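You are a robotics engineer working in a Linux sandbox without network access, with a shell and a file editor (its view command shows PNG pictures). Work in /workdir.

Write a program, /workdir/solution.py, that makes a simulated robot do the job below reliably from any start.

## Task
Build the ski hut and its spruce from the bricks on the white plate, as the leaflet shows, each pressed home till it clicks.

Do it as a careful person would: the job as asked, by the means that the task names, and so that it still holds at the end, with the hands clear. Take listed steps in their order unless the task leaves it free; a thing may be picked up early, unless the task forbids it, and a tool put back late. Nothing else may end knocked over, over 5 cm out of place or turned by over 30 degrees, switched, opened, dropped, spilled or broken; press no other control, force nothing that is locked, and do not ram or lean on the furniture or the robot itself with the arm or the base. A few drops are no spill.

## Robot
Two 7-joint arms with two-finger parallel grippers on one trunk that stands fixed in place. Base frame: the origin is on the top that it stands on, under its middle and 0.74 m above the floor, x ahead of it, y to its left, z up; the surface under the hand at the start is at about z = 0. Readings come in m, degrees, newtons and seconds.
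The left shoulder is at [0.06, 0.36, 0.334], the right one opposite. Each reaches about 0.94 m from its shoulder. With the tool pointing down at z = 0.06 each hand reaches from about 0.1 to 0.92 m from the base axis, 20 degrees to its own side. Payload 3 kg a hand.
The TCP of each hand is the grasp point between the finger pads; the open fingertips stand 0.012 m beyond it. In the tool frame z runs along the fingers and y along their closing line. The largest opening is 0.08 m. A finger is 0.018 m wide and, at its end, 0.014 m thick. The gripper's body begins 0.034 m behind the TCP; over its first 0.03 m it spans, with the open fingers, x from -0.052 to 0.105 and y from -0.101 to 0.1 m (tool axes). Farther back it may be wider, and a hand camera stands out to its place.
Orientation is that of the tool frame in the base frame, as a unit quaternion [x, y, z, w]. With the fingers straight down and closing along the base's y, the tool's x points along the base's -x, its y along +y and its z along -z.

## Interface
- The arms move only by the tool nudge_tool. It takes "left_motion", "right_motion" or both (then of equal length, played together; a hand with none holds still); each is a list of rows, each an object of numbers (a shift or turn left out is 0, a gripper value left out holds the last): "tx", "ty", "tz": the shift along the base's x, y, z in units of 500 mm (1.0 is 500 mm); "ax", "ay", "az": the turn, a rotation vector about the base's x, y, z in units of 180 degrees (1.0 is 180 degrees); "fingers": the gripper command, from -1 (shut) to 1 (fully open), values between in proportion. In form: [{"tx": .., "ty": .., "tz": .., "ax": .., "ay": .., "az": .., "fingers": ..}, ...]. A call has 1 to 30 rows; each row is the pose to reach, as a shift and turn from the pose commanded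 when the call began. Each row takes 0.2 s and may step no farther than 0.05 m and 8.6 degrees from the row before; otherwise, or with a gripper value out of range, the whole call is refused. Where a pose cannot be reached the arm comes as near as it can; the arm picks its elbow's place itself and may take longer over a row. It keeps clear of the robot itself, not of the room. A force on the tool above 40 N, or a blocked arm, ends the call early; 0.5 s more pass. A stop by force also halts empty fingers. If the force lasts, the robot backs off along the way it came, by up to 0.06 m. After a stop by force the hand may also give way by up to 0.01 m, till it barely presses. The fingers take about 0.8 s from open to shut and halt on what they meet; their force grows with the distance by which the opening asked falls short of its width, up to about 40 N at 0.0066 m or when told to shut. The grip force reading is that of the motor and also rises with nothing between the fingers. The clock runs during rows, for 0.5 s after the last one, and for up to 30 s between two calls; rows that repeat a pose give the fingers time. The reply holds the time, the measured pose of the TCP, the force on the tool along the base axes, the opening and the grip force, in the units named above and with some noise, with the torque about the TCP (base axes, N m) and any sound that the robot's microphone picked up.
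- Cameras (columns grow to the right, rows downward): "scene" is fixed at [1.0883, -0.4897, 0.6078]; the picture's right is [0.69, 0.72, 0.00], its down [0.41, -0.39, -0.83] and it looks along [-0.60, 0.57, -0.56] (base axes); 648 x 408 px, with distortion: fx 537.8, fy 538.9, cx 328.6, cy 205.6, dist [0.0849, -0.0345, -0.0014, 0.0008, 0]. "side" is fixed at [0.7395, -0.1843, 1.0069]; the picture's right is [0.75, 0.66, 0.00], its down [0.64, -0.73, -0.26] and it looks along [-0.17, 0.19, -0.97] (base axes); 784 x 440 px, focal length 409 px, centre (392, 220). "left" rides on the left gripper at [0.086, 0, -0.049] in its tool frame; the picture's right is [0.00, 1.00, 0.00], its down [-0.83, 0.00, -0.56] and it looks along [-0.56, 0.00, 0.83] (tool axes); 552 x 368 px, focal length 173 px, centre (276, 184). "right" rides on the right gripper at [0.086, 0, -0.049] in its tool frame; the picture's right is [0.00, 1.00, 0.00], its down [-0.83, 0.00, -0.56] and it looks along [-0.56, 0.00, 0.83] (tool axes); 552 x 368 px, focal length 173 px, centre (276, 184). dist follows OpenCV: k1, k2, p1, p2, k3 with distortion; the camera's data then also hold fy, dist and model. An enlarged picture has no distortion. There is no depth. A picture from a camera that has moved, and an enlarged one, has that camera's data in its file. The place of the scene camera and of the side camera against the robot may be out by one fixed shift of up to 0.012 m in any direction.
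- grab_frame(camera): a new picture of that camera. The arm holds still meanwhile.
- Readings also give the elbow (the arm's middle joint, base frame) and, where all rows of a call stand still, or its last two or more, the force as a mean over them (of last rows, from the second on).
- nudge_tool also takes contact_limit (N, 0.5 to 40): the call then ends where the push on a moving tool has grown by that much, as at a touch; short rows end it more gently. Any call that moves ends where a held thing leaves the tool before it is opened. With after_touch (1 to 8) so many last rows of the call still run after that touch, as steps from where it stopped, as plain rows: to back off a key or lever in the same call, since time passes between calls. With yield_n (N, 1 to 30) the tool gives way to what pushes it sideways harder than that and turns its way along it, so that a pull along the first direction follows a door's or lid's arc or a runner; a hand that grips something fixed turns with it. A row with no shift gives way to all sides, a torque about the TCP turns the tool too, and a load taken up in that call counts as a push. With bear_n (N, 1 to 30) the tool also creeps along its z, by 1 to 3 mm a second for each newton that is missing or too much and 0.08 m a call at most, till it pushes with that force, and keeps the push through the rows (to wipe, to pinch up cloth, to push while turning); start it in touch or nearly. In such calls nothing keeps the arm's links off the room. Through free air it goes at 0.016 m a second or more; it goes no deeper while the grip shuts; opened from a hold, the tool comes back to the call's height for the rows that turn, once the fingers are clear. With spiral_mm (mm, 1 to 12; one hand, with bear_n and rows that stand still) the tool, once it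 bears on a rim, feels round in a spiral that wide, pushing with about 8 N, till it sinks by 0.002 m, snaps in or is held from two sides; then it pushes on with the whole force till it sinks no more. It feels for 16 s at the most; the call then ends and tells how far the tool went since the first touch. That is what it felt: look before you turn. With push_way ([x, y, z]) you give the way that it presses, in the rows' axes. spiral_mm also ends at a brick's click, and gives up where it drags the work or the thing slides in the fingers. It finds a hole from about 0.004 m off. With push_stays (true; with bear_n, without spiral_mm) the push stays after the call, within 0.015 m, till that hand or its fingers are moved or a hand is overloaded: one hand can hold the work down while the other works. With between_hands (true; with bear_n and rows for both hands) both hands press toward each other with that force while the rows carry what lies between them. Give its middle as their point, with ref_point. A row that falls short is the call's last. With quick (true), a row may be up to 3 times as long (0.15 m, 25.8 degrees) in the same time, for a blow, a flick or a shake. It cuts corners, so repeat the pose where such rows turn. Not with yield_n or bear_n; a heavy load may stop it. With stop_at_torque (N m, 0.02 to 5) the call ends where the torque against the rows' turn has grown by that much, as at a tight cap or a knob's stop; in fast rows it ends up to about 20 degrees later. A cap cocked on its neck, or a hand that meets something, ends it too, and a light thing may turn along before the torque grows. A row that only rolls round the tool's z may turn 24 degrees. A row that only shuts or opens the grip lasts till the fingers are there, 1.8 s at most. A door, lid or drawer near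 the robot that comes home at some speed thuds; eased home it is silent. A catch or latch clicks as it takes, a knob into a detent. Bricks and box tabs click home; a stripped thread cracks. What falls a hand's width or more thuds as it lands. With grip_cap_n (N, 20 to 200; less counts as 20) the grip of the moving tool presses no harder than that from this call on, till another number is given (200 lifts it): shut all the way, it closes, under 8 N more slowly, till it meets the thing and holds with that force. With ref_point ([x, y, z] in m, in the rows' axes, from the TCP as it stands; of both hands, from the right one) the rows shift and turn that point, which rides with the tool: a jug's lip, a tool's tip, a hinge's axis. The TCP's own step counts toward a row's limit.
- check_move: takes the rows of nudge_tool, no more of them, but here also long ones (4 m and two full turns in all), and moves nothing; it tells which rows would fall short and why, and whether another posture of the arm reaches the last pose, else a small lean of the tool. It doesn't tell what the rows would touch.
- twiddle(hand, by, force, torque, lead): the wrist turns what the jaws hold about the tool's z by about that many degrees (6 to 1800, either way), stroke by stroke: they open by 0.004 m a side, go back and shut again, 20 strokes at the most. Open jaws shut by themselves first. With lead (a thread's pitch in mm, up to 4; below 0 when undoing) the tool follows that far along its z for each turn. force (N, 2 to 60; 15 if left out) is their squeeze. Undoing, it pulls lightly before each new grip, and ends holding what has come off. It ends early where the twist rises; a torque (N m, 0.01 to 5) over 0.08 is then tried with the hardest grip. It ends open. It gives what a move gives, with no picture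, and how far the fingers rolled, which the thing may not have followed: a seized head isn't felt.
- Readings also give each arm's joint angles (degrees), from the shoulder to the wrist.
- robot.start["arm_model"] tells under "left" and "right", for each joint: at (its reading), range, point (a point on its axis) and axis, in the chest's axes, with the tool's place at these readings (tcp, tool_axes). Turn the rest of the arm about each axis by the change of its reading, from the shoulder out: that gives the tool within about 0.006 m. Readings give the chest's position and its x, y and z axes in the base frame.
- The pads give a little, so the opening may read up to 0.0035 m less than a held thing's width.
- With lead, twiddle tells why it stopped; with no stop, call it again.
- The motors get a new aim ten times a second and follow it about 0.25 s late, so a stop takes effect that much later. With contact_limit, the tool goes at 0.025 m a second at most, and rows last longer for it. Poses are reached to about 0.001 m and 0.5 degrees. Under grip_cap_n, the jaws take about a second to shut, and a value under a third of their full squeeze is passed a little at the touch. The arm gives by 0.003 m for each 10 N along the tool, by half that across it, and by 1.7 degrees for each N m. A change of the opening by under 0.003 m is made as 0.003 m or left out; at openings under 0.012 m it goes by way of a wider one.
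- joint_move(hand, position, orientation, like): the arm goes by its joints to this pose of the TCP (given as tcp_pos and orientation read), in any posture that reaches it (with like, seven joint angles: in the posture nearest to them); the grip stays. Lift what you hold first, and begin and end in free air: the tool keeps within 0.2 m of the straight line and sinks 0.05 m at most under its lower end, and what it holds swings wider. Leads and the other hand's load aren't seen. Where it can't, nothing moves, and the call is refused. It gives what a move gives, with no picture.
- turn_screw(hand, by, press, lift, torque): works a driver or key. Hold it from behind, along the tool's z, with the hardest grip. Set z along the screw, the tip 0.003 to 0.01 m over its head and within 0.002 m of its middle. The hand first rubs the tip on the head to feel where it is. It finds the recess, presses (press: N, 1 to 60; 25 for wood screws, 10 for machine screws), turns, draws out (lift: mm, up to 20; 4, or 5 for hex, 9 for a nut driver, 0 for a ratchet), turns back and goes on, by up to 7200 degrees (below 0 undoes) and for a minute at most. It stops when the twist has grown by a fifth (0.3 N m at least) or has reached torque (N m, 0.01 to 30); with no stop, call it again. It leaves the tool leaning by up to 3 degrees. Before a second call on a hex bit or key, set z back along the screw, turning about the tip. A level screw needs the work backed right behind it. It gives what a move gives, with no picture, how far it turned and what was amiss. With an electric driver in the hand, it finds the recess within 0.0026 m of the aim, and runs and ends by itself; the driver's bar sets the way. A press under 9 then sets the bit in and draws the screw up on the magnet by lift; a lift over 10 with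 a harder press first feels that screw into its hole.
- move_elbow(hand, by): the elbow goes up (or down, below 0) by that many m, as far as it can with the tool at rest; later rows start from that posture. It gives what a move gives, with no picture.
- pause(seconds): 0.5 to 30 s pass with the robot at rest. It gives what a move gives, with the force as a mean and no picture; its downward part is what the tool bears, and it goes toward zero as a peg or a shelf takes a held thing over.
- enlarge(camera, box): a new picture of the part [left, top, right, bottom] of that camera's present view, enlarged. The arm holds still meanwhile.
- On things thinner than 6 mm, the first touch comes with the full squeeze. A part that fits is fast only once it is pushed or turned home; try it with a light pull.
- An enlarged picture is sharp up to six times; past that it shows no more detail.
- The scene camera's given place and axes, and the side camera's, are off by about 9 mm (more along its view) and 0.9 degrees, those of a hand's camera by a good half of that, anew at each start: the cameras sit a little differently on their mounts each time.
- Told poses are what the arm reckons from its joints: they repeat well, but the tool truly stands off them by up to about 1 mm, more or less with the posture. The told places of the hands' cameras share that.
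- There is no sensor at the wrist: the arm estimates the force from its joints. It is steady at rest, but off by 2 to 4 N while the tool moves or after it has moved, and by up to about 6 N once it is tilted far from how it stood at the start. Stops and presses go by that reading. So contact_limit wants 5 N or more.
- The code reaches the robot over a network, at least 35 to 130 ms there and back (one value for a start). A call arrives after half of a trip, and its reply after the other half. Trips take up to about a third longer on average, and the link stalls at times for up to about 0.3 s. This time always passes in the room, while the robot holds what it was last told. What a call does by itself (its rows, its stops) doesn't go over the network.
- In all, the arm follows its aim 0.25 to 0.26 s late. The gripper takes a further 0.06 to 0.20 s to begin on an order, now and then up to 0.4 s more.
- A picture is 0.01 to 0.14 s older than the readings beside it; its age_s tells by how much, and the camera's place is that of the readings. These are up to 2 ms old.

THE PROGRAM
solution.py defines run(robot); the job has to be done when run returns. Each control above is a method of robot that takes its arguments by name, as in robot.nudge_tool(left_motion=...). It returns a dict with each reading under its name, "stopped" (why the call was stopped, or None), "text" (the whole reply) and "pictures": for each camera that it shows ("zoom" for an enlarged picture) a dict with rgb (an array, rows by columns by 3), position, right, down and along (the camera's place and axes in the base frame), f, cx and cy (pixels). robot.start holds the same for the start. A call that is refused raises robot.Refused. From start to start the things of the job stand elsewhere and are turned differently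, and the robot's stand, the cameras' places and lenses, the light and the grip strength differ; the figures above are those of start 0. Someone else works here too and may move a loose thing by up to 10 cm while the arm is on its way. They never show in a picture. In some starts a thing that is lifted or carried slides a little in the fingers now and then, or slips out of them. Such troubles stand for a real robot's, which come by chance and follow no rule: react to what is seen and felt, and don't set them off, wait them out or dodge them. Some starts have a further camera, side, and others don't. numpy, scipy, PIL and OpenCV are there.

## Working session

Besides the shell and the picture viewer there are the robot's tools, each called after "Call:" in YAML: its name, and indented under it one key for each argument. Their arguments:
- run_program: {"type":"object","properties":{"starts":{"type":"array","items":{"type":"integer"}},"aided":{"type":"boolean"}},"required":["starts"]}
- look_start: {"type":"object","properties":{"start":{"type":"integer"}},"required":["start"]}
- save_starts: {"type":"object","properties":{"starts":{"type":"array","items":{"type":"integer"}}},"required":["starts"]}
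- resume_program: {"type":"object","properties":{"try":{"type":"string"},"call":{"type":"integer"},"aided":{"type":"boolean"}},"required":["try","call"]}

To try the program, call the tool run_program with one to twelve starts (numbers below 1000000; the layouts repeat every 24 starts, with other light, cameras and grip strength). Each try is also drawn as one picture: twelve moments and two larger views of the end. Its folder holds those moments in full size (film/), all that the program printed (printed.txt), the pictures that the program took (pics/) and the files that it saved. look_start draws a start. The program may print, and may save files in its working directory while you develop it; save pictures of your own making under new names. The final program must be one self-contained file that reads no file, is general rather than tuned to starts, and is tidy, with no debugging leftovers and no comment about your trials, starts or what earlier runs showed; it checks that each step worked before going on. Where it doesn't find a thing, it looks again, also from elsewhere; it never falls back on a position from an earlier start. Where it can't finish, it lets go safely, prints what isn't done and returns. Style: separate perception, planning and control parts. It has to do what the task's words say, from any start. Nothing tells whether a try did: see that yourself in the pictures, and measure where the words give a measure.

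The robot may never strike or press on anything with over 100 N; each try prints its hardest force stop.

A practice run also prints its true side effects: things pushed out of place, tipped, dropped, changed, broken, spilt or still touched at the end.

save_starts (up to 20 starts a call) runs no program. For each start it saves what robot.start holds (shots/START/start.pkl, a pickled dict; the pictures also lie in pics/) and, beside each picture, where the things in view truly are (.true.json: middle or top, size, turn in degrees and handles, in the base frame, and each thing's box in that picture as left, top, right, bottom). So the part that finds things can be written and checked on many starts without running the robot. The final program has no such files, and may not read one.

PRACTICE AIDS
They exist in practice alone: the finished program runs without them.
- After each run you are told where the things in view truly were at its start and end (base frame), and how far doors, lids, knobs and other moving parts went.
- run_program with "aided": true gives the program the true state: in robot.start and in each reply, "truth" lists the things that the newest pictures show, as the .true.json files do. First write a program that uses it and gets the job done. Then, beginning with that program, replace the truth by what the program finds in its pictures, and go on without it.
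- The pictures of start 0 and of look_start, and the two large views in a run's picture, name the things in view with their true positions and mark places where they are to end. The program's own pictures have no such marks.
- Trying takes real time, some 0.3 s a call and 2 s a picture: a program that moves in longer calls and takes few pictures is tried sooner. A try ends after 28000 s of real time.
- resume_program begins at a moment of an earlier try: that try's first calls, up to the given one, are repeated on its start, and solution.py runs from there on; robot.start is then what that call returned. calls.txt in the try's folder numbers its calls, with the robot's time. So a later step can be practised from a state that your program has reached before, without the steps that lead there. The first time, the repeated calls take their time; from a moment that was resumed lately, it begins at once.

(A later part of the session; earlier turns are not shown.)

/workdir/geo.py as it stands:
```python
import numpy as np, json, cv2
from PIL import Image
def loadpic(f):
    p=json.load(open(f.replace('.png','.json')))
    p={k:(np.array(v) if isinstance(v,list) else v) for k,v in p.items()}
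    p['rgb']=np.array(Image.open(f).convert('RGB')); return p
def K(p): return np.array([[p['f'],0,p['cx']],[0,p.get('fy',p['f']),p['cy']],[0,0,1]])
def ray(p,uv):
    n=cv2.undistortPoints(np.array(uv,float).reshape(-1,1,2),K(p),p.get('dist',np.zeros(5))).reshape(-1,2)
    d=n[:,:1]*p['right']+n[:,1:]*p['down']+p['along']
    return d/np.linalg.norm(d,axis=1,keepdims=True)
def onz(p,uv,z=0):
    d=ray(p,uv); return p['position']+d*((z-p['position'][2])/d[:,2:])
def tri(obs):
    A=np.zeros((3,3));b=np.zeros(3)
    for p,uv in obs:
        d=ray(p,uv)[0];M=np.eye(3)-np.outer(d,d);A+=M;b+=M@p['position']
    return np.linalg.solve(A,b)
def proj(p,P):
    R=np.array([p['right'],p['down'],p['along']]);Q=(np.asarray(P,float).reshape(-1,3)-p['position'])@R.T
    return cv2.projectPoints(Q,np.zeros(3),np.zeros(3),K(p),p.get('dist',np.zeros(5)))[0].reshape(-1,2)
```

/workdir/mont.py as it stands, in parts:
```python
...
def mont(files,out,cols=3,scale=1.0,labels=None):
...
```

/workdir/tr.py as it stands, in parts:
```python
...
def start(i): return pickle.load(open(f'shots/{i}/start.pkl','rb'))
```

```bash
cd /workdir && cat src/a_head.py src/b_parts.py
```

```text
"""Builds the ski hut and its spruce on the white plate, brick by brick, as the leaflet shows.

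Perception fits wire models of the bricks to the hand cameras' pictures, planning chooses arms,
grasps and paths that keep clear of the room, and control carries them out and checks each step.
Lengths are in metres, angles in radians; poses are 4x4 matrices in the base frame.
"""
import itertools
import math
from dataclasses import dataclass, field

import cv2
import numpy as np
from scipy import ndimage
from scipy.optimize import least_squares
from scipy.spatial.transform import Rotation

MM = 0.001
DEG = math.pi / 180


# ======================================================================================
# Geometry
# ======================================================================================

def pose(position=(0, 0, 0), rotvec=(0, 0, 0)):
    matrix = np.eye(4)
    matrix[:3, :3] = cv2.Rodrigues(np.array(rotvec, float))[0]
    matrix[:3, 3] = position
    return matrix


def flat_pose(x, y, yaw, z=0.0):
    return pose((x, y, z), (0, 0, yaw))


def invert(matrix):
    result = np.eye(4)
    result[:3, :3] = matrix[:3, :3].T
    result[:3, 3] = -matrix[:3, :3].T @ matrix[:3, 3]
    return result


def apply(matrix, points):
    return np.asarray(points, float) @ matrix[:3, :3].T + matrix[:3, 3]


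def rotvec_of(matrix):
    return Rotation.from_matrix(matrix[..., :3, :3]).as_rotvec()


def yaw_of(matrix):
    return math.atan2(matrix[1, 0], matrix[0, 0])


def gap(a, b):
    """Distance and angle between two poses."""
    return np.linalg.norm(a[:3, 3] - b[:3, 3]), np.linalg.norm(rotvec_of(invert(a) @ b))


def shifted(matrix, shift):
    return pose(shift) @ matrix


def raised(matrix, height):
    return shifted(matrix, (0, 0, height))


def unit(vectors):
    vectors = np.asarray(vectors, float)
    return vectors / np.maximum(np.linalg.norm(vectors, axis=-1, keepdims=True), 1e-12)


def grid(*axes):
    return np.stack(np.meshgrid(*axes, indexing="ij"), -1).reshape(-1, len(axes))


FINGERS_DOWN = pose(rotvec=(0, math.pi, 0))


@dataclass
class Box:
    """A block given by the pose of its middle and its half sizes."""
    pose: np.ndarray
    half: np.ndarray

    @staticmethod
    def between(low, high, frame=np.eye(4)):
        low, high = np.array(low, float), np.array(high, float)
        return Box(frame @ pose((low + high) / 2), (high - low) / 2)

    def moved(self, frame):
        return Box(frame @ self.pose, self.half)

    def distance(self, points):
        """Signed distance of the points from the block."""
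        excess = np.abs((points - self.pose[:3, 3]) @ self.pose[:3, :3]) - self.half
        return np.linalg.norm(np.maximum(excess, 0), axis=-1) + np.minimum(excess.max(-1), 0)

    def hides(self, eye, points):
        """Whether the block lies between the eye and each of the points."""
        start = (eye - self.pose[:3, 3]) @ self.pose[:3, :3]
        way = (points - eye) @ self.pose[:3, :3]
        way = np.where(np.abs(way) < 1e-12, 1e-12, way)
        a, b = (-self.half - start) / way, (self.half - start) / way
        enter, leave = np.minimum(a, b).max(-1), np.maximum(a, b).min(-1)
        return (enter < leave) & (enter < 1) & (leave > 0)

    def corners(self):
        return apply(self.pose, grid(*[(-h, h) for h in self.half]))


# ======================================================================================
# The bricks and the leaflet's steps
# ======================================================================================

PITCH = 16 * MM
BRICK_HEIGHT, PLATE_HEIGHT, LIP_HEIGHT = 19.2 * MM, 6.4 * MM, 6.4 * MM
STUD_HEIGHT, STUD_RADIUS, STUD_BORE = 4.2 * MM, 4.7 * MM, 3.0 * MM
PLAY = 0.1 * MM             # by how much a brick's wall stands inside its grid cell
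SKIN = 0.25 * MM            # how deep a line of sight must cut into a solid to be blocked


class Shape:
    """A kind of brick. Its frame sits in the middle of its underside; a slope falls toward +x."""

    def __init__(self, name, length, width, height, turns):
        self.name, self.height, self.turns = name, height, turns
        self.half = np.array([length, width]) * PITCH / 2 - PLAY
        self.block = Box.between((*-self.half, 0), (*self.half, height))
        self.bulk = Box.between((*-self.half, 0), (*self.half, height + STUD_HEIGHT))
        self.studs = grid((np.arange(length) - (length - 1) / 2) * PITCH,
                          (np.arange(width) - (width - 1) / 2) * PITCH, [height])
        x, y = self.half
        profile = [(-x, 0), (x, 0), (x, height), (-x, height)]
        if name == "slope":
            profile[2:3] = [(x, LIP_HEIGHT), (0, height)]
            self.studs = self.studs[self.studs[:, 0] < 0]
        sides = list(zip(profile, profile[1:] + profile[:1]))
        self.edges = [((a, s, b), (c, s, d)) for (a, b), (c, d) in sides for s in (-y, y)]
        self.edges += [((a, -y, b), (a, y, b)) for a, b in profile]
        normals = [unit((d - b, 0, a - c)) for (a, b), (c, d) in sides] + [(0, 1, 0), (0, -1, 0)]
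        if name == "round":
            rim = np.arange(24) * 15 * DEG
            normals = [(math.cos(a), math.sin(a), 0) for a in rim] + [(0, 0, 1), (0, 0, -1)]
            self.corners = np.array([(x * math.cos(a), x * math.sin(a), z) for a in rim for z in (0, height)])
            self.edges = []
        else:
            self.corners = np.array([(a, s, b) for a, b in profile for s in (-y, y)])
        self.normals = np.array(normals, float)
        self.offsets = (self.corners @ self.normals.T).max(0)

    def wire(self, eye, spacing):
        """Points on the edges as seen from the eye, their directions, and which are on studs."""
        pieces = [line(a, b, spacing) for a, b in self.edges]
        if self.name == "round":
            pieces += [circle((0, 0, z), self.half[0], spacing) for z in (0, self.height)]
            pieces += flanks((0, 0, 0), self.half[0], self.height, eye, spacing)
        on_body = sum(len(points) for points, _ in pieces)
        rings = [circle((0, 0, z), radius, spacing) for z, radius in
                 ((STUD_HEIGHT, STUD_RADIUS), (STUD_HEIGHT, STUD_BORE), (0, STUD_RADIUS))]
        for stud in self.studs:
            pieces += [(points + stud, ways) for points, ways in rings]
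            pieces += flanks(stud, STUD_RADIUS, STUD_HEIGHT, eye, spacing)
        points, ways = (np.concatenate(column) for column in zip(*pieces))
        return points, ways, np.arange(len(points)) >= on_body

    def hides(self, eye, points):
        """Whether the body or a stud lies between the eye and each point (all in the brick's frame)."""
        way = points - eye
        hidden = np.zeros(len(points), bool)
        near = np.flatnonzero(self.bulk.hides(eye, points))
        way = way[near]
        rate = way @ self.normals.T
        rate = np.where(np.abs(rate) < 1e-12, 1e-12, rate)
        cut = (self.offsets - SKIN - self.normals @ eye) / rate
        enter, leave = np.where(rate < 0, cut, 0).max(1), np.where(rate > 0, cut, 1).min(1)
        blocked = enter < leave
        rise = np.where(np.abs(way[:, 2]) < 1e-12, 1e-12, way[:, 2])
        cuts = (self.height + np.array([[0], [STUD_HEIGHT - SKIN]]) - eye[2]) / rise
        first, last = np.maximum(cuts.min(0), 0), np.minimum(cuts.max(0), 1)
        towards = self.studs[:, :2] - eye[:2]
        square = np.maximum((way[:, :2] ** 2).sum(1), 1e-12)[:, None]
        along = way[:, :2] @ towards.T
        closest = np.clip(along / square, first[:, None], last[:, None])
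        miss = (towards ** 2).sum(1) - 2 * closest * along + closest ** 2 * square
        hidden[near] = blocked | ((first < last) & (miss < (STUD_RADIUS - SKIN) ** 2).any(1))
        return hidden


def line(a, b, spacing):
    a, b = np.array(a, float), np.array(b, float)
    count = max(1, round(np.linalg.norm(b - a) / spacing))
    return a + ((np.arange(count) + 0.5) / count)[:, None] * (b - a), np.tile(unit(b - a), (count, 1))


def circle(centre, radius, spacing):
    count = 4 * max(1, round(math.pi * radius / spacing / 2))
    angles = (np.arange(count) + 0.5) * 2 * math.pi / count
    cos, sin, zero = np.cos(angles), np.sin(angles), np.zeros(count)
    return centre + radius * np.stack([cos, sin, zero], 1), np.stack([-sin, cos, zero], 1)


def flanks(foot, radius, height, eye, spacing):
    """The two outline edges of an upright cylinder."""
    dx, dy = eye[0] - foot[0], eye[1] - foot[1]
    spread = math.acos(min(1.0, radius / max(math.hypot(dx, dy), 1e-9)))
    feet = [np.add(foot, (radius * math.cos(a), radius * math.sin(a), 0))
            for a in (math.atan2(dy, dx) - spread, math.atan2(dy, dx) + spread)]
    return [line(a, a + (0, 0, height), spacing) for a in feet]


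BASE = Shape("base plate", 8, 6, PLATE_HEIGHT, turns=2)
LONG = Shape("2x4", 4, 2, BRICK_HEIGHT, turns=2)
SQUARE = Shape("2x2", 2, 2, BRICK_HEIGHT, turns=4)
SLOPE = Shape("slope", 2, 2, BRICK_HEIGHT, turns=1)
ROUND = Shape("round", 2, 2, BRICK_HEIGHT, turns=4)
FLAT = Shape("flat 2x2", 2, 2, PLATE_HEIGHT, turns=4)


@dataclass(eq=False)
class Brick:
    shape: Shape
    colour: str
    pose: np.ndarray

    def __str__(self):
        return f"{self.colour} {self.shape.name}"

    def like(self, other):
        return self.shape is other.shape and self.colour == other.colour

    def moved(self, frame):
        return Brick(self.shape, self.colour, frame @ self.pose)

    @property
    def bulk(self):
        return self.shape.bulk.moved(self.pose)


def seat(shape, colour, x, y, layer, turn=0):
    """A brick at its place on the plate: x and y in studs from the plate's middle, turn in degrees."""
    return Brick(shape, colour, flat_pose(x * PITCH, y * PITCH, turn * DEG, PLATE_HEIGHT + layer * BRICK_HEIGHT))


STEPS = {                   # by the leaflet's numbers; step 1 is the plate itself
    2: [seat(LONG, "brown", -2, 1, 0)],
    3: [seat(SQUARE, "brown", -3, -1, 0), seat(SQUARE, "yellow", -1, -1, 0)],
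    4: [seat(LONG, "brown", -3, 0, 1, 90), seat(LONG, "brown", -1, 0, 1, 90)],
    5: [seat(SLOPE, "red", -3, 1, 2, 180), seat(SLOPE, "red", -1, 1, 2)],
    6: [seat(SLOPE, "red", -3, -1, 2, 180), seat(SLOPE, "red", -1, -1, 2)],
    7: [seat(FLAT, "white", -2, -1, 3), seat(SQUARE, "grey", -2, 1, 3)],
    8: [seat(ROUND, "brown", 3, 0, 0)],
    9: [seat(LONG, "green", 3, 0, 1, 90)],
    10: [seat(SLOPE, "green", 3, -1, 2, -90), seat(SLOPE, "green", 3, 1, 2, 90)],
    11: [seat(SQUARE, "green", 3, 0, 3)],
}
SEATS = [brick for step in STEPS.values() for brick in step]
PLATE = Brick(BASE, "white", np.eye(4))
```

```bash
cd /workdir && cat src/c1_view.py
```

```text
# ======================================================================================
# Perception: pictures and the fitting of wire models
# ======================================================================================

def camera_pose(picture):
    """The camera's frame as the robot tells it: x right, y down, z along the view."""
    camera = np.eye(4)
    axes = np.array([picture["right"], picture["down"], picture["along"]], float).T
    camera[:3, :3] = Rotation.from_matrix(axes).as_matrix()
    camera[:3, 3] = picture["position"]
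    return camera


class View:
    """A picture together with its pinhole camera."""

    def __init__(self, rgb, camera, focal, centre):
        self.rgb, self.camera, self.focal, self.centre = rgb, camera, focal, np.array(centre, float)
        self.size = np.array(rgb.shape[1::-1])
        self._tensor = None

    @staticmethod
    def of(picture, correction=np.eye(4)):
        rgb, focal = np.ascontiguousarray(picture["rgb"], np.uint8), picture["f"]
        centre = np.array([picture["cx"], picture["cy"]]) - 0.5
        if "dist" in picture:
            ideal = np.array([[focal, 0, centre[0]], [0, focal, centre[1]], [0, 0, 1]])
            real = ideal.copy()
            real[1, 1] = picture.get("fy", focal)
            rgb = cv2.undistort(rgb, real, np.array(picture["dist"], float), None, ideal)
        return View(rgb, camera_pose(picture) @ correction, focal, centre)

    @property
    def eye(self):
        return self.camera[:3, 3]

    def project(self, points):
        local = (np.asarray(points) - self.eye) @ self.camera[:3, :3]
        return self.centre + self.focal * local[..., :2] / np.maximum(local[..., 2:], 1e-4)

    def shows(self, points, border=2):
        pixels = self.project(points)
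        return ((pixels >= border) & (pixels <= self.size - 1 - border)).all(-1)

    def pixel_size(self, point):
        """How wide a pixel is at that point."""
        return (point - self.eye) @ self.camera[:3, 2] / self.focal

    def flatten(self, corner, across, down, size):
        """The picture laid onto a plane, given by its first pixel and the steps to the next ones."""
        lens = np.array([[self.focal, 0, self.centre[0]], [0, self.focal, self.centre[1]], [0, 0, 1]])
        mapping = lens @ self.camera[:3, :3].T @ np.array([across, down, corner - self.eye]).T
        return cv2.warpPerspective(self.rgb, mapping, tuple(int(n) for n in size),
                                   flags=cv2.INTER_LINEAR | cv2.WARP_INVERSE_MAP, borderMode=cv2.BORDER_REPLICATE)

    def from_above(self, middle, half, pixel):
        """The view turned to look straight down, with the level of `middle` at a true scale."""
        count = 2 * np.ceil(np.broadcast_to(half, 2) / pixel).astype(int) + 1
        corner = middle + np.array([-(count[0] // 2), count[1] // 2, 0]) * pixel
        rgb = self.flatten(corner, (pixel, 0, 0), (0, -pixel, 0), count)
        centre = (self.eye - corner)[:2] * (1, -1) / pixel
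        return View(rgb, pose(self.eye, (math.pi, 0, 0)), (self.eye[2] - middle[2]) / pixel, centre)

    def on_level(self, pixels, level):
        pixels = np.asarray(pixels, float)
        rays = np.concatenate([(pixels - self.centre) / self.focal, np.ones(pixels.shape[:-1] + (1,))], -1)
        rays = rays @ self.camera[:3, :3].T
        return self.eye + rays * (level - self.eye[2]) / rays[..., 2:]

    @property
    def tensor(self):
        """Products of the colour gradients (xx, xy, yy), in units of the picture's grain."""
        if self._tensor is None:
            image = cv2.GaussianBlur(self.rgb.astype(np.float32), (0, 0), 0.8)
            gx, gy = (cv2.Scharr(image, -1, dx, 1 - dx, scale=1 / 32) for dx in (1, 0))
            tensor = np.stack([(gx * gx).sum(2), (gx * gy).sum(2), (gy * gy).sum(2)], 2)
            grain = np.percentile((tensor[..., 0] + tensor[..., 2])[::3, ::3], 35)
            self._tensor = tensor / np.float32(np.clip(grain, 0.4, 6.0))
        return self._tensor


def edge_strength(tensor, normal):
    """How strongly the colour changes along the normals, and how strongly across them."""
    nx, ny = normal[..., 0], normal[..., 1]
    through = np.maximum(tensor[..., 0] * nx * nx + 2 * tensor[..., 1] * nx * ny + tensor[..., 2] * ny * ny, 0)
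    return np.sqrt(through), np.sqrt(np.maximum(tensor[..., 0] + tensor[..., 2] - through, 0))


def edge_credit(through, across):
    """0 to 1: how clearly there is an edge that runs the expected way."""
    excess = np.maximum(through - 1.5 * across - 1.0, 0)
    return excess / (excess + 2.5)


@dataclass
class Wire:
    """Sample points of a model's visible edges, in the model's frame."""
    points: np.ndarray
    ways: np.ndarray
    on_stud: np.ndarray
    owner: np.ndarray

    @staticmethod
    def of(model, frame, view, screens=(), spacing=1.6 * MM):
        """`model` is a list of bricks in `frame`; `screens` are bricks or blocks that may hide it."""
        eye = apply(invert(frame), view.eye)
        pieces = []
        for index, brick in enumerate(model):
            points, ways, on_stud = brick.shape.wire(apply(invert(brick.pose), eye), spacing)
            pieces.append((apply(brick.pose, points), ways @ brick.pose[:3, :3].T, on_stud,
                           np.full(len(points), index)))
        wire = Wire(*(np.concatenate(column) for column in zip(*pieces)))
        steep = np.abs((unit(wire.points - eye) * wire.ways).sum(1)) < 0.94
        wire = wire.only(steep & view.shows(apply(frame, wire.points), border=4))
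        for screen in [*model, *(screen.moved(invert(frame)) for screen in screens)]:
            wire = wire.only(~hides(screen, eye, wire.points))
        return wire

    def only(self, chosen):
        return Wire(self.points[chosen], self.ways[chosen], self.on_stud[chosen], self.owner[chosen])

    def draw(self, frame, view):
        """Where the points fall in the view, and the edges' normals there."""
        pixels = view.project(apply(frame, self.points))
        along = unit(view.project(apply(frame, self.points + 0.1 * MM * self.ways)) - pixels)
        return pixels, along[:, ::-1] * (1, -1)


def hides(screen, eye, points):
    if isinstance(screen, Box):
        return screen.hides(eye, points)
    inward = invert(screen.pose)
    return screen.shape.hides(apply(inward, eye), apply(inward, points))


def nearest_edges(view, pixels, normals, reach):
    """For each pixel, the offset along its normal to the likeliest edge, and that edge's credit."""
    span = int(math.ceil(reach)) + 1
    steps = np.arange(-span, span + 1)
    spots = (pixels[:, None] + normals[:, None] * steps[:, None]).astype(np.float32)
    through, across = edge_strength(cv2.remap(view.tensor, spots, None, cv2.INTER_LINEAR), normals[:, None])
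    before, here, after = through[:, :-2], through[:, 1:-1], through[:, 2:]
    credit = edge_credit(here, across[:, 1:-1]) * ((here >= before) & (here > after))
    offset = steps[1:-1] + 0.5 * (after - before) / np.maximum(2 * here - before - after, 1e-6)
    best = (credit * here ** 0.3 * np.exp(-np.minimum((offset / reach) ** 2, 9))).argmax(1)
    rows = np.arange(len(pixels))
    return np.clip(offset[rows, best], -span, span), credit[rows, best]


def pixel_slopes(view, points, normals):
    """How far each point's picture moves along its normal as the point moves in space."""
    local = (points - view.eye) @ view.camera[:3, :3]
    depth = local[:, 2:]
    slopes = np.hstack([normals, -(normals * local[:, :2]).sum(1, keepdims=True) / depth])
    return (slopes * view.focal / depth) @ view.camera[:3, :3].T


@dataclass
class Fit:
    pose: np.ndarray
    wire: Wire
    support: np.ndarray         # for each point of the wire, 0 to 1: how well the picture bears it out

    def share(self, chosen=slice(None)):
        return float(self.support[chosen].mean()) if self.support[chosen].size else 0.0

    @property
    def quality(self):
        return (self.share(self.wire.on_stud) + self.share(~self.wire.on_stud)) / 2


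ON_TABLE = np.array([1.0, 1.0, 1.5 * MM, 0.2 * DEG, 0.2 * DEG, 9.0])


def refine(view, model, start, screens=(), freedom=ON_TABLE, reaches=(1.6, 1.2, 0.8, 0.6, 0.45, 0.35), axes=np.eye(3)):
    """Moves the model from `start` onto the picture's edges.

    `freedom` is the spread that its shifts along and turns about `axes` may have; `reaches` are
    the distances in mm within which edges are sought, round by round.
    """
    frame, moved = start.copy(), np.zeros(6)
    scale = view.pixel_size(start[:3, 3])
    for turn, reach in enumerate(reaches):
        if turn in (0, 3):
            wire = Wire.of(model, frame, view, screens, spacing=max(1.6 * MM, 3 * scale))
            if len(wire.points) < 12:
                return Fit(frame, wire, np.zeros(len(wire.points)))
        reach = max(reach * MM / scale, 1.3)
        pixels, normals = wire.draw(frame, view)
        offset, credit = nearest_edges(view, pixels, normals, reach)
        points = apply(frame, wire.points)
        slopes = pixel_slopes(view, points, normals)
        slopes = np.hstack([slopes @ axes, np.cross(points - frame[:3, 3], slopes) @ axes])
        step = np.zeros(6)
        for _ in range(4):
            weight = 0.3 * credit / (1 + ((offset - slopes @ step) / (0.45 * reach)) ** 2) ** 2
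            step = np.linalg.solve(slopes.T @ (slopes * weight[:, None]) + np.diag(freedom ** -2),
                                   slopes.T @ (weight * offset) - moved * freedom ** -2)
        moved += step
        frame[:3, 3] += axes @ step[:3]
        frame[:3, :3] = pose(rotvec=axes @ step[3:])[:3, :3] @ frame[:3, :3]
    return Fit(frame, wire, support_of(view, wire, frame))


def support_of(view, wire, frame):
    if not len(wire.points):
        return np.zeros(0)
    tolerance = max(0.45 * MM / view.pixel_size(frame[:3, 3]), 1.2)
    offset, credit = nearest_edges(view, *wire.draw(frame, view), tolerance)
    return np.minimum(1.6 * credit, 1) * np.exp(-(offset / tolerance) ** 4)


class EdgeMaps:
    """A view's edges, sorted by direction and spread a little, for trying many places at once."""
    BINS = 12

    def __init__(self, view, spread=1.0):
        self.view = view
        angles = np.arange(self.BINS) * math.pi / self.BINS
        self.maps = []
        for angle in angles:
            normal = np.array([math.cos(angle), math.sin(angle)], np.float32)
            credit = cv2.GaussianBlur(edge_credit(*edge_strength(view.tensor, normal)), (0, 0), spread)
            self.maps.append(credit - 0.6 * cv2.blur(credit, (9, 9)))

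    def best_shift(self, wire, frame, reach):
        """The shift of the wire's picture, within `reach` pixels, that meets most edges, and its score."""
        pixels, normals = wire.draw(frame, self.view)
        bins = np.rint(np.arctan2(normals[:, 1], normals[:, 0]) * self.BINS / math.pi).astype(int) % self.BINS
        corner = np.rint(pixels).astype(int) - reach
        inside = ((corner >= 0) & (corner + 2 * reach < self.view.size)).all(1)
        scores = np.zeros((2, 2 * reach + 1, 2 * reach + 1), np.float32)
        for (x, y), direction, group in zip(corner[inside], bins[inside], wire.on_stud[inside].astype(int)):
            scores[group] += self.maps[direction][y:y + 2 * reach + 1, x:x + 2 * reach + 1]
        counts = np.maximum(np.bincount(wire.on_stud, minlength=2), 20)
        total = scores[0] / counts[0] + scores[1] / counts[1]
        y, x = np.unravel_index(total.argmax(), total.shape)
        return np.array([x - reach, y - reach]), float(total[y, x])


def search(view, model, guesses, reach, screens=(), pixel=0.7 * MM, keep=1):
    """Slides each guessed pose over the level by up to `reach`; gives the best as (score, pose)."""
    corners = np.concatenate([brick.bulk.moved(guess).corners() for brick in model for guess in guesses])
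    middle = (corners.min(0) + corners.max(0)) / 2
    if view.eye[2] < corners[:, 2].max() + 5 * MM:
        middle[2] = corners[:, 2].min()
    shadow = view.on_level(view.project(corners), middle[2])
    half = np.minimum(np.abs(shadow - middle).max(0)[:2], 0.16) + reach + 4 * MM
    maps = EdgeMaps(view.from_above(middle, half, pixel))
    found = []
    for guess in guesses:
        wire = Wire.of(model, guess, view, screens, spacing=3 * MM)
        shift, score = maps.best_shift(wire, guess, int(reach / pixel))
        found.append((score, shifted(guess, (shift[0] * pixel, -shift[1] * pixel, 0))))
    return sorted(found, key=lambda entry: -entry[0])[:keep]
```

```bash
cd /workdir && cat src/c2_room.py src/d_kin.py
```

```text
# ======================================================================================
# Perception: what stands in the way
# ======================================================================================

AREA = ((-0.15, -0.75), (1.25, 0.85))       # the part of the base plane that is searched
LEAFLET_SIZE, LEAFLET_LEAN = (0.42, 0.297), 30 * DEG
LEAFLET_PRINT = """
.####.......................
.####.......................
.+..++.+..#+.++#+.+.#++..+#.
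..+++.............+.....+...
..+....##..+#+...###...+#...
.++++..++...+#+..+#+...##...
..+++..+++...++..++++..+++..
............................
+...+++.+.#+...#+...+##...#.
.++.....+....+....+.........
.+#+...++...++...+++#+.++#+.
.###...##...###+.####.+###+.
.++++..+++..++++.+++#..++#+.
...+..........+....++.......
....+#....+........+++......
..+.#....+##+......###+##...
.++++...+#####.....###+##...
.####+..+#####.....#+#+##...
.++++.....++#......#+#+##...
...+........+......++++++...
"""


def unobstructed(view, blocks):
    """A mask of the pixels that the blocks (of the hand that bears the camera) leave free."""
    mask = np.ones(view.rgb.shape[:2], np.uint8)
    for block in blocks:
        corners = block.corners()
        if ((corners - view.eye) @ view.camera[:3, 2]).min() > 0.01:
            cv2.fillConvexPoly(mask, cv2.convexHull(view.project(corners).astype(np.int32)), 0)
    return cv2.erode(mask, np.ones((7, 7), np.uint8))


def stack_levels(views, layers, levels, cell):
    """Lays one value picture per view onto each level; gives the sums as (level, x, y)."""
    xs, ys = (np.arange(low, high, cell) for low, high in zip(*AREA))
    volume = np.zeros((len(levels), len(xs), len(ys)), np.float32)
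    for view, layer in zip(views, layers):
        for k, level in enumerate(levels):
            pixels = view.project(grid(xs, ys, [level])).reshape(len(xs), len(ys), 2).astype(np.float32)
            volume[k] += cv2.remap(layer.astype(np.float32), pixels.clip(-9, 9999), None, cv2.INTER_LINEAR)
    return volume


def find_leaflet(views, masks):
    """The pose of the middle of the leaflet's foot (y points behind it), and how well its print matches."""
    cell = 7.5 * MM
    ink = np.array([[{".": 0, "+": 0.5, "#": 1}[c] for c in row] for row in LEAFLET_PRINT.split()])
    weights = (ink - ink.mean()).ravel() / np.abs(ink - ink.mean()).sum()
    rows, columns = ink.shape
    up = (rows - 0.5 - np.arange(rows)) * LEAFLET_SIZE[1] / rows
    sideways = (np.arange(columns) + 0.5 - columns / 2) * LEAFLET_SIZE[0] / columns
    spots = grid(up * math.sin(LEAFLET_LEAN), sideways)[:, ::-1]
    spot_level = np.repeat(np.arange(rows), columns)
    layers = []
    for view, mask in zip(views, masks):
        bright = cv2.GaussianBlur(view.rgb.min(2).astype(np.float32), (0, 0), 1.5) + 5
        paper = cv2.morphologyEx(bright, cv2.MORPH_CLOSE, np.ones((35, 35), np.uint8))
        pale = cv2.blur(view.rgb.min(2) / (view.rgb.max(2) + 1.0), (25, 25)) > 0.62
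        dark = np.minimum(1 - bright / paper, 0.6)
        layers.append((dark - cv2.blur(dark, (45, 45))) * mask * pale)
    volume = stack_levels(views, layers, 0.005 + up * math.cos(LEAFLET_LEAN), cell)
    pad = int(0.3 / cell)
    padded, (nx, ny) = np.pad(volume, ((0, 0), (pad, pad), (pad, pad))), volume.shape[1:]

    def turned(yaw):
        return spots @ flat_pose(0, 0, yaw)[:2, :2].T / cell

    def coarse(yaw):
        scores = np.zeros((nx, ny), np.float32)
        for (i, j), k, weight in zip(np.rint(turned(yaw)).astype(int) + pad, spot_level, weights):
            scores += np.float32(weight) * padded[k, i:i + nx, j:j + ny]
        return scores.max(), *np.unravel_index(scores.argmax(), scores.shape), yaw

    def fine(i, j, yaw):
        return weights @ ndimage.map_coordinates(volume, [spot_level, *(turned(yaw) + (i, j)).T], order=1), i, j, yaw

    best = max(coarse(yaw) for yaw in np.arange(0, 360, 4) * DEG)
    steps = np.linspace(-1, 1, 7)
    score, i, j, yaw = max(fine(*(best[1:] + step)) for step in grid(steps, steps, 3 * DEG * steps))
    return flat_pose(AREA[0][0] + i * cell, AREA[0][1] + j * cell, yaw), float(score)


def leaflet_blocks(foot):
    """The leaning sheet and the stand behind it."""
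    (width, length), half = LEAFLET_SIZE, LEAFLET_SIZE[0] / 2 + 5 * MM
    sheet = foot @ pose((0, 0, 5 * MM), (-LEAFLET_LEAN, 0, 0))
    return [Box.between((-half, -3 * MM, -0.01), (half, 0.02, length + 5 * MM), sheet),
            Box.between((-width / 2, 0.1, 0), (width / 2, 0.2, 0.14), foot)]


def find_bins(views, masks):
    """Blocks round whatever is blue from every side."""
    cell, height = 0.01, 0.13
    blue = []
    for view, mask in zip(views, masks):
        r, g, b = np.moveaxis(view.rgb.astype(np.float32), 2, 0)
        found = ((b > 1.7 * r + 8) & (b > 1.15 * g)).astype(np.uint8)
        blue.append(cv2.morphologyEx(found, cv2.MORPH_CLOSE, np.ones((15, 15), np.uint8)) * mask)
    votes, seen = (stack_levels(views, layers, (0.05, 0.08), cell) for layers in (blue, masks))
    solid = ((votes > 0.6 * seen) & (votes > 1.5)).any(0)
    labels, count = ndimage.label(solid)
    blocks = []
    for label in range(1, count + 1):
        cells = np.argwhere(labels == label)
        if len(cells) >= 30:
            middle, size, angle = cv2.minAreaRect((cells * cell + AREA[0]).astype(np.float32))
            blocks.append(Box(flat_pose(*middle, angle * DEG, height / 2), np.array([*size, height - 0.02]) / 2 + 0.01))
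    return blocks


# ======================================================================================
# Planning: the arms' kinematics and their shape
# ======================================================================================

TIP = 12 * MM               # how far the fingertips stand beyond the TCP
HAND_BLOCKS = [             # the gripper's body, its front block and the camera, in the tool frame
    Box.between((-0.024, -0.102, -0.060), (0.024, 0.102, -0.035)),
    Box.between((-0.033, -0.104, -0.105), (0.033, 0.104, -0.060)),
    Box.between((-0.053, -0.018, -0.080), (-0.020, 0.018, -0.034)),
    Box.between((0.065, -0.024, -0.085), (0.106, 0.024, -0.034)),
    Box.between((0.020, -0.012, -0.105), (0.085, 0.012, -0.055)),
]


def finger_blocks(opening):
    """The two fingers' tips and shanks, in the tool frame."""
    blocks = []
    for mirror in (np.eye(4), pose(rotvec=(0, 0, math.pi))):
        inner = opening / 2
        blocks.append(Box.between((-0.009, inner, -0.010), (0.009, inner + 0.014, TIP), mirror))
        blocks.append(Box.between((-0.0105, inner + 0.006, -0.036), (0.0105, inner + 0.027, -0.008), mirror))
    return blocks


def surface_points(blocks, spacing):
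    """Points on the faces of the blocks."""
    points = []
    for block in blocks:
        lattice = grid(*[np.linspace(-h, h, math.ceil(2 * h / spacing) + 1) for h in block.half])
        points.append(apply(block.pose, lattice[np.isclose(np.abs(lattice), block.half).any(1)]))
    return np.concatenate(points)


HAND_POINTS = surface_points(HAND_BLOCKS, 0.024)


class Chain:
    """One arm's joints, from the model that the robot gives. All methods work on batches."""

    def __init__(self, model, chest):
        self.rest = np.radians(model["at"])
        self.low, self.high = np.radians(model["range"]).T
        self.points = apply(chest, model["point"])
        self.axes = unit(np.array(model["axis"]) @ chest[:3, :3].T)
        self.tool = np.eye(4)
        self.tool[:3, :3] = Rotation.from_matrix(np.array(model["tool_axes"]).T).as_matrix()
        self.tool[:3, 3] = model["tcp"]
        self.tool = chest @ self.tool
        self.shoulder = self.points[1]
        self.sense = np.sign(self.axes[0, 2])
        self.ball_link, self.ball_centre, self.ball_radius = self._balls()

    def _balls(self):
        """Balls that cover the links at the model's rest posture."""
        shoulder, upper, elbow, wrist, flange = self.points[[1, 2, 3, 4, 6]]
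        fore = self.axes[4] * np.sign(self.axes[4] @ (wrist - elbow))
        root = wrist - fore * (fore @ (wrist - elbow))
        side = self.sense * self.axes[5]
        pod = self.tool[:3, :3] @ np.array([-1.0, -self.sense, 0.0]) / math.sqrt(2)
        ahead = self.tool[:3, 2]
        balls = [(0, shoulder + s * self.axes[1], 0.062) for s in (-0.07, 0, 0.07)]
        balls += [(1, shoulder + t * (upper - shoulder), 0.065) for t in (0.25, 0.45, 0.65, 0.85)]
        balls += [(2, elbow + s * self.axes[3], 0.062) for s in (-0.055, 0, 0.055)]
        balls += [(3, root + t * fore, 0.063) for t in (0.06, 0.12, 0.18)]
        balls += [(4, wrist - t * fore + s * side, r) for t, s, r in
                  ((0.16, 0.055, 0.045), (0.11, 0.08, 0.038), (0.06, 0.085, 0.042), (0, 0.08, 0.052))]
        balls += [(5, wrist + s * side, 0.056) for s in (-0.005, 0.03)]
        balls += [(5, flange - t * ahead, 0.052) for t in (0.15, 0.11, 0.07)]
        balls += [(6, flange - 0.025 * ahead + t * pod, r) for t, r in ((0, 0.048), (0.06, 0.036))]
        link, centre, radius = zip(*balls)
        return np.array(link), np.array(centre), np.array(radius)

    def _motions(self, joints):
        """How each link has moved from the rest posture: array of (batch, 7, 4, 4)."""
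        turns = (np.atleast_2d(joints) - self.rest)[..., None] * self.axes
        steps = np.zeros(turns.shape[:2] + (4, 4))
        steps[..., :3, :3] = Rotation.from_rotvec(turns.reshape(-1, 3)).as_matrix().reshape(-1, 7, 3, 3)
        steps[..., :3, 3] = self.points - np.einsum("njab,jb->nja", steps[..., :3, :3], self.points)
        steps[..., 3, 3] = 1
        for j in range(1, 7):
            steps[:, j] = steps[:, j - 1] @ steps[:, j]
        return steps

    def forward(self, joints):
        return self._motions(joints)[:, 6] @ self.tool

    def balls(self, joints):
        motions = self._motions(joints)[:, self.ball_link]
        return np.einsum("nkab,kb->nka", motions[..., :3, :3], self.ball_centre) + motions[..., :3, 3]

    def _guess(self, tools, swing):
        """A posture with the arm in one upright plane and the hand turned about as wanted."""
        wrist = tools[:, :3, 3] - 0.207 * tools[:, :3, 2] - self.shoulder
        heading = np.arctan2(wrist[:, 1], wrist[:, 0])
        out = np.hypot(wrist[:, 0], wrist[:, 1]) - 0.088
        span = np.clip(np.hypot(out, wrist[:, 2]), 0.22, 0.70)
        upper, fore = 0.3266, 0.3928
        bend = np.arccos((span ** 2 - upper ** 2 - fore ** 2) / (2 * upper * fore)) + 26.8 * DEG
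        lean = (np.arctan2(out, wrist[:, 2]) - 14.6 * DEG
                - np.arccos((span ** 2 + upper ** 2 - fore ** 2) / (2 * span * upper)))
        turn = np.arctan2(-tools[:, 0, 1], tools[:, 1, 1])
        roll = self.sense * (heading - turn)
        middle = (self.low[6] + self.high[6]) / 2
        roll = (roll - middle + math.pi) % (2 * math.pi) - math.pi + middle
        zero = np.zeros(len(tools))
        return np.stack([self.sense * heading, lean, zero + swing, bend, zero,
                         math.pi - lean - bend, roll], 1)

    def solve(self, tools, swing=0.0, seed=None):
        """Joint angles for the tool poses with the third joint at `swing`, and which are sound."""
        tools = np.asarray(tools).reshape(-1, 4, 4)
        joints = self._guess(tools, swing) if seed is None else np.broadcast_to(seed, (len(tools), 7)).copy()
        free = np.array([1, 1, 0, 1, 1, 1, 1])
        for _ in range(14):
            motions = self._motions(joints)
            now = motions[:, 6] @ self.tool
            error = np.hstack([tools[:, :3, 3] - now[:, :3, 3],
                               0.3 * rotvec_of(tools[:, :3, :3] @ now[:, :3, :3].transpose(0, 2, 1))])
            miss = np.linalg.norm(error, axis=1)
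            if miss.max() < 0.05 * MM:
                break
            axes = np.einsum("njab,jb->nja", motions[..., :3, :3], self.axes)
            points = np.einsum("njab,jb->nja", motions[..., :3, :3], self.points) + motions[..., :3, 3]
            slopes = np.concatenate([np.cross(axes, now[:, None, :3, 3] - points), 0.3 * axes], 2) * free[:, None]
            normal = slopes.transpose(0, 2, 1) @ slopes + 2e-5 * np.eye(6)
            step = (slopes @ np.linalg.solve(normal, error[..., None]))[..., 0]
            joints += step / np.maximum(1, np.abs(step).max(1, keepdims=True) / 0.35)
            joints[:, 3] = np.maximum(joints[:, 3], 30 * DEG)
        margin = 5 * DEG
        inside = ((joints > self.low + margin) & (joints < self.high - margin)).all(1)
        return joints, inside & (miss < 0.5 * MM) & (joints[:, 3] > 36 * DEG)


def chest_pose(reading):
    chest = np.eye(4)
    chest[:3, :3] = np.array(reading["chest axes"]).T
    chest[:3, 3] = reading["chest position"]
    return chest
```

```bash
cd /workdir && cat exp_tail.py dev.py dv.py tr.py mont.py lib0.py t_room.py; ls runs runs/008_start13 shots/0 shots/0/pics; cat shots/0/pics/*scene.true.json | head -c 1500
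```

```text
import pickle,time
def run(robot):
    st=robot.start; out={'start':{k:v for k,v in st.items() if k!='pictures'},'views':[]}
    ch={s:Chain(st['arm_model'][s],chest_pose(st)) for s in ('left','right')}
    rows={s+'_motion':[{'tz':float((0.42-st[s+'_tcp_pos'][2])*(i+1)/5/0.5)} for i in range(5)] for s in ch}
    r=robot.nudge_tool(**rows)
    def jm(s,T):
        q,ok=ch[s].solve(T); t=time.time()
        r=robot.joint_move(hand=s,position=T[:3,3].tolist(),orientation=Rotation.from_matrix(T[:3,:3]).as_quat().tolist(),like=(q[0]/DEG).tolist())
        print(s,ok,np.round(q[0]/DEG),r[s+'_joint angles'],r['time_s'],round(time.time()-t,1),r['stopped'])
    def tool(x,y,z,yaw,back): return pose((x,y,z),(0,0,yaw*DEG))@pose(rotvec=(0,back*DEG,0))@FINGERS_DOWN
    def shot(s):
        t=time.time();p=robot.grab_frame(camera=s)['pictures'][s];out['views'].append((s,p));print('pic',round(time.time()-t,1))
    for s,sg in (('left',1),('right',-1)):
        jm(s,tool(0.28,sg*0.68,0.42,sg*55,0))
    for s,sg in (('left',1),('right',-1)):
        for x,y,z,yaw,b in ((0.62,0.06,0.38,-25,20),(0.25,0.10,0.38,-90,20)):
            jm(s,tool(x,sg*y,z,sg*yaw,b));shot(s)
        jm(s,tool(0.45,sg*0.36,0.42,0,0))
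        jm(s,tool(0.28,sg*0.68,0.42,sg*55,0))
    out['scene']=robot.grab_frame(camera='scene')['pictures']['scene']
    pickle.dump(out,open('survey.pkl','wb'))
import glob,os
_src=''.join(open(f).read() for f in sorted(glob.glob('/workdir/src/*.py')))
open('/workdir/v/_all.py','w').write(_src)
exec(compile(_src,'/workdir/v/_all.py','exec'))
np.set_printoptions(precision=4,suppress=True,linewidth=170)
from dev import *
import geo,tr,glob,time,pickle,json
from mont import mont
from PIL import Image
def over(view,fits,scale=2):
    im=cv2.resize(view.rgb,None,fx=scale,fy=scale,interpolation=cv2.INTER_CUBIC)
    for f in fits:
        px,_=f.wire.draw(f.pose,view)
        for (u,v),s in zip(px,f.support):
            cv2.circle(im,(int(((u+.5)*scale-.5)*8),int(((v+.5)*scale-.5)*8)),8,(0,255,255) if s>0.5 else (255,0,255),-1,cv2.LINE_AA,3)
    return im
def ps(T): 
    r=Rotation.from_matrix(T[:3,:3]).as_euler('xyz',degrees=True)
    return '(%.2f %.2f %.2f | %.2f %.2f %.2f)'%(*(T[:3,3]*1000),*r)
def lastrun(): return sorted(glob.glob('/workdir/runs/*'))[-1]
import json,glob,pickle
def truth(i):
    T={}
    for f in glob.glob(f'shots/{i}/pics/*.true.json'):
        for t in json.load(open(f))['things']:
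            T[(t['name'],tuple(t['centre']))]=t
    return list(T.values())
def start(i): return pickle.load(open(f'shots/{i}/start.pkl','rb'))
import sys
from PIL import Image, ImageDraw
def mont(files,out,cols=3,scale=1.0,labels=None):
    ims=[Image.open(f).convert('RGB') if isinstance(f,str) else Image.fromarray(f) for f in files]
    w=max(i.width for i in ims);h=max(i.height for i in ims)
    w=int(w*scale);h=int(h*scale)
    rows=(len(ims)+cols-1)//cols
    M=Image.new('RGB',(w*cols,h*rows))
    for k,i in enumerate(ims):
        i=i.resize((int(i.width*scale),int(i.height*scale)),Image.LANCZOS)
        if labels: ImageDraw.Draw(i).text((3,3),str(labels[k]),fill=(255,0,255))
        M.paste(i,((k%cols)*w,(k//cols)*h))
    M.save(out)
import numpy as np, math
from scipy.spatial.transform import Rotation as Rot
def down(yaw,pitch=0):
    # yaw: heading of tool -x (view direction) in degrees
    return Rot.from_euler('z',yaw,degrees=True)*Rot.from_euler('y',-pitch,degrees=True)*Rot.from_quat([0,1,0,0])
class Arm:
    def __init__(s,robot,side,st):
        s.robot=robot;s.side=side;s.st=st
    @property
    def p(s): return np.array(s.st['r'][s.side+'_tcp_pos'])
    @property
    def R(s): return Rot.from_quat(s.st['r'][s.side+'_orientation'])
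    def call(s,rows,**k):
        r=s.robot.nudge_tool(**{s.side+'_motion':rows},**k); s.st['r']=r; return r
    def go(s,p=None,R=None,step=0.04,fingers=None,hold=0,**k):
        p=s.p if p is None else np.array(p,float); R=s.R if R is None else R
        while True:
            d=p-s.p; w=(R*s.R.inv()).as_rotvec(degrees=True)
            n=max(1,math.ceil(max(np.linalg.norm(d)/step,np.linalg.norm(w)/8)))
            rows=[]
            for i in range(min(n,30-hold)):
                f=(i+1)/n
                row=dict(zip(('tx','ty','tz','ax','ay','az'),map(float,[*(d*f/0.5),*(w*f/180)])))
                if fingers is not None: row['fingers']=fingers
                rows.append(row)
            rows+=[rows[-1]]*hold
            r=s.call(rows,**k)
            if n<=30-hold or r['stopped']: return r
    def rel(s,d,step=0.04,hold=0,fingers=None,**k):
        d=np.array(d,float); n=max(1,math.ceil(np.linalg.norm(d)/step))
        rows=[dict(zip(('tx','ty','tz'),map(float,d*(i+1)/n/0.5))) for i in range(n)]
        if fingers is not None:
            for r in rows: r['fingers']=fingers
        return s.call(rows+[rows[-1]]*hold,**k)
    def grip(s,w,**k):
        return s.call([{'fingers':float(np.clip(w/0.04-1,-1,1))}],**k)
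    def show(s,tag=''):
        r=s.st['r'];h=s.side
        extra=[l for l in r['text'].split('\n') if not l.startswith(('left_','right_','chest','time_s','left joints','right joints'))]
        print(tag,r['time_s'],r[h+'_tcp_pos'],r[h+'_orientation'],'F',r[h+'_wrist_force'],'M',r[h+'_moment'],'open',r[h+'_opening'],r[h+'_grasp_force'],'stop',r['stopped'],extra)
def project(pic,P):
    d=np.asarray(P)-pic['position']
    z=d@pic['along']
    return np.stack([pic['cx']+pic['f']*(d@pic['right'])/z,pic['cy']+pic['f']*(d@pic['down'])/z],-1)
from dv import *
def mk(p,tool=None):
    v=View.of(p)
    if v.focal<200:
        T=v.camera@invert(MOUNT)
        return v,unobstructed(v,[b.moved(T) for b in finger_blocks(0.08)+HAND_BLOCKS[:1]])
    return v,np.ones(v.rgb.shape[:2],np.uint8)
s=tr.start(0);T=pose(s['left_tcp_pos'],(0,math.pi,0));MOUNT=invert(T)@camera_pose(s['pictures']['left'])
def drawbox(im,v,b,c=(255,0,255)):
    u=v.project(b.corners()).clip(-3000,3000).astype(int)
    for a in range(8):
        for k in (1,2,4):
            if not a&k: cv2.line(im,tuple(map(int,u[a])),tuple(map(int,u[a|k])),c,1)
if __name__=='__main__':
    ims=[];rooms={}
    for i in range(24):
        s=tr.start(i);vs,ms=zip(*[mk(p) for p in s['pictures'].values()])
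        t=time.time();foot,sc=find_leaflet(vs,ms);bins=find_bins(vs,ms)
        print(i,ps(foot),round(sc,3),[(ps(b.pose),b.half) for b in bins],round(time.time()-t,1))
        rooms[i]=(foot,[(b.pose,b.half) for b in bins])
        im=vs[0].rgb.copy()
        for b in leaflet_blocks(foot)[:1]+bins: drawbox(im,vs[0],b)
        ims.append(im)
    pickle.dump(rooms,open('v/rooms.pkl','wb'))
    mont(ims,'v/a.png',6,0.5)
    for i in (13,20):
        d=pickle.load(open(f'runs/008_start{i}/survey.pkl','rb'));vs,ms=zip(*[mk(p) for _,p in d['views']])
        foot,sc=find_leaflet(vs,ms);bins=find_bins(vs,ms);print(i,ps(foot),round(sc,3),[(ps(b.pose),b.half) for b in bins])
runs:
003_start18
004_start18
005_start18
006_start18
007_start18
008_start13
008_start20

runs/008_start13:
calls.txt
film
film.png
pics
printed.txt
solution.py
survey.pkl

shots/0:
pics
start.pkl

shots/0/pics:
000_left.json
000_left.png
000_left.true.json
000_right.json
000_right.png
000_right.true.json
000_scene.json
000_scene.png
000_scene.true.json
000_side.json
000_side.png
000_side.true.json
{"time_s": 0.0, "things": [{"name": "white base plate", "centre": [0.539, 0.055, 0.005], "size": [0.128, 0.096, 0.011], "yaw": -178.0, "tilt": 0, "foot_top_z": [0.0, 0.011], "box": [291, 219, 379, 276]}, {"name": "brown two-by-four brick", "centre": [0.79, 0.116, 0.012], "size": [0.064, 0.032, 0.023], "yaw": -4.0, "tilt": 0, "foot_top_z": [0.0, 0.023], "box": [450, 278, 498, 318]}, {"name": "brown two-by-two brick", "centre": [0.662, 0.057, 0.012], "size": [0.032, 0.032, 0.023], "yaw": -3.0, "tilt": 0, "foot_top_z": [0.0, 0.023], "box": [373, 262, 400, 289]}, {"name": "yellow two-by-two brick", "centre": [0.391, 0.074, 0.012], "size": [0.032, 0.032, 0.023], "yaw": 158.0, "tilt": 0, "foot_top_z": [0.0, 0.023], "box":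 [279, 195, 299, 215]}, {"name": "brown two-by-four brick", "centre": [0.159, 0.202, 0.012], "size": [0.064, 0.032, 0.023], "yaw": -146.0, "tilt": 0, "foot_top_z": [0.0, 0.023], "box": [252, 137, 282, 153]}, {"name": "brown two-by-four brick", "centre": [0.676, 0.114, 0.012], "size": [0.064, 0.032, 0.023], "yaw": -164.0, "tilt": 0, "foot_top_z": [0.0, 0.023], "box": [394, 249, 436, 280]}, {"name": "red two-by-two sloped brick", "centre": [0.533, -0.11, 0.012], "size": [0.032, 0.032, 0.023], "yaw": 96.0, "tilt": 0, "foot_top_z": [0.0, 0.023], "box": [245, 275, 273, 298]}, {"name": "red two-by-two sloped brick", "centre": [0.238, 0.07, 0.012], "size": [0.032, 0.032, 0.023], "yaw": -172.0, "tilt": 0, "foot_top_z": [0.0, 0.023], "box": [231, 170, 252, 186]}, {"name": "
```

View /workdir/start0/pics/000_scene.png

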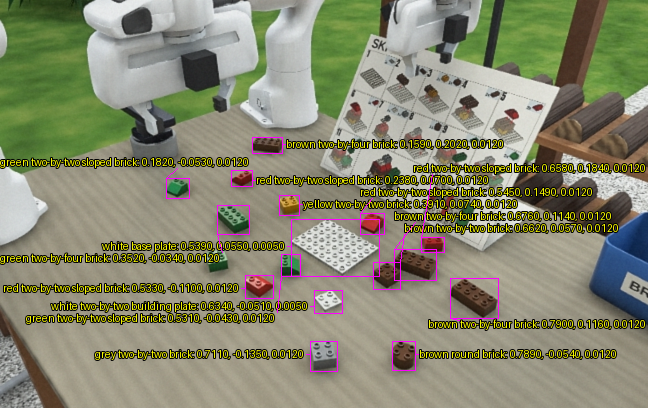

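```bash
cd /workdir && python -c "
from dv import *
ims=[]
for i in (13,20):
    d=pickle.load(open(f'runs/008_start{i}/survey.pkl','rb'))
    ims+=[p['rgb'] for _,p in d['views']]
mont(ims,'v/a.png',4,0.75)
mont([tr.start(i)['pictures']['scene']['rgb'] for i in range(24)],'v/b.png',6,0.42)
"
```

```text
(no output)
```

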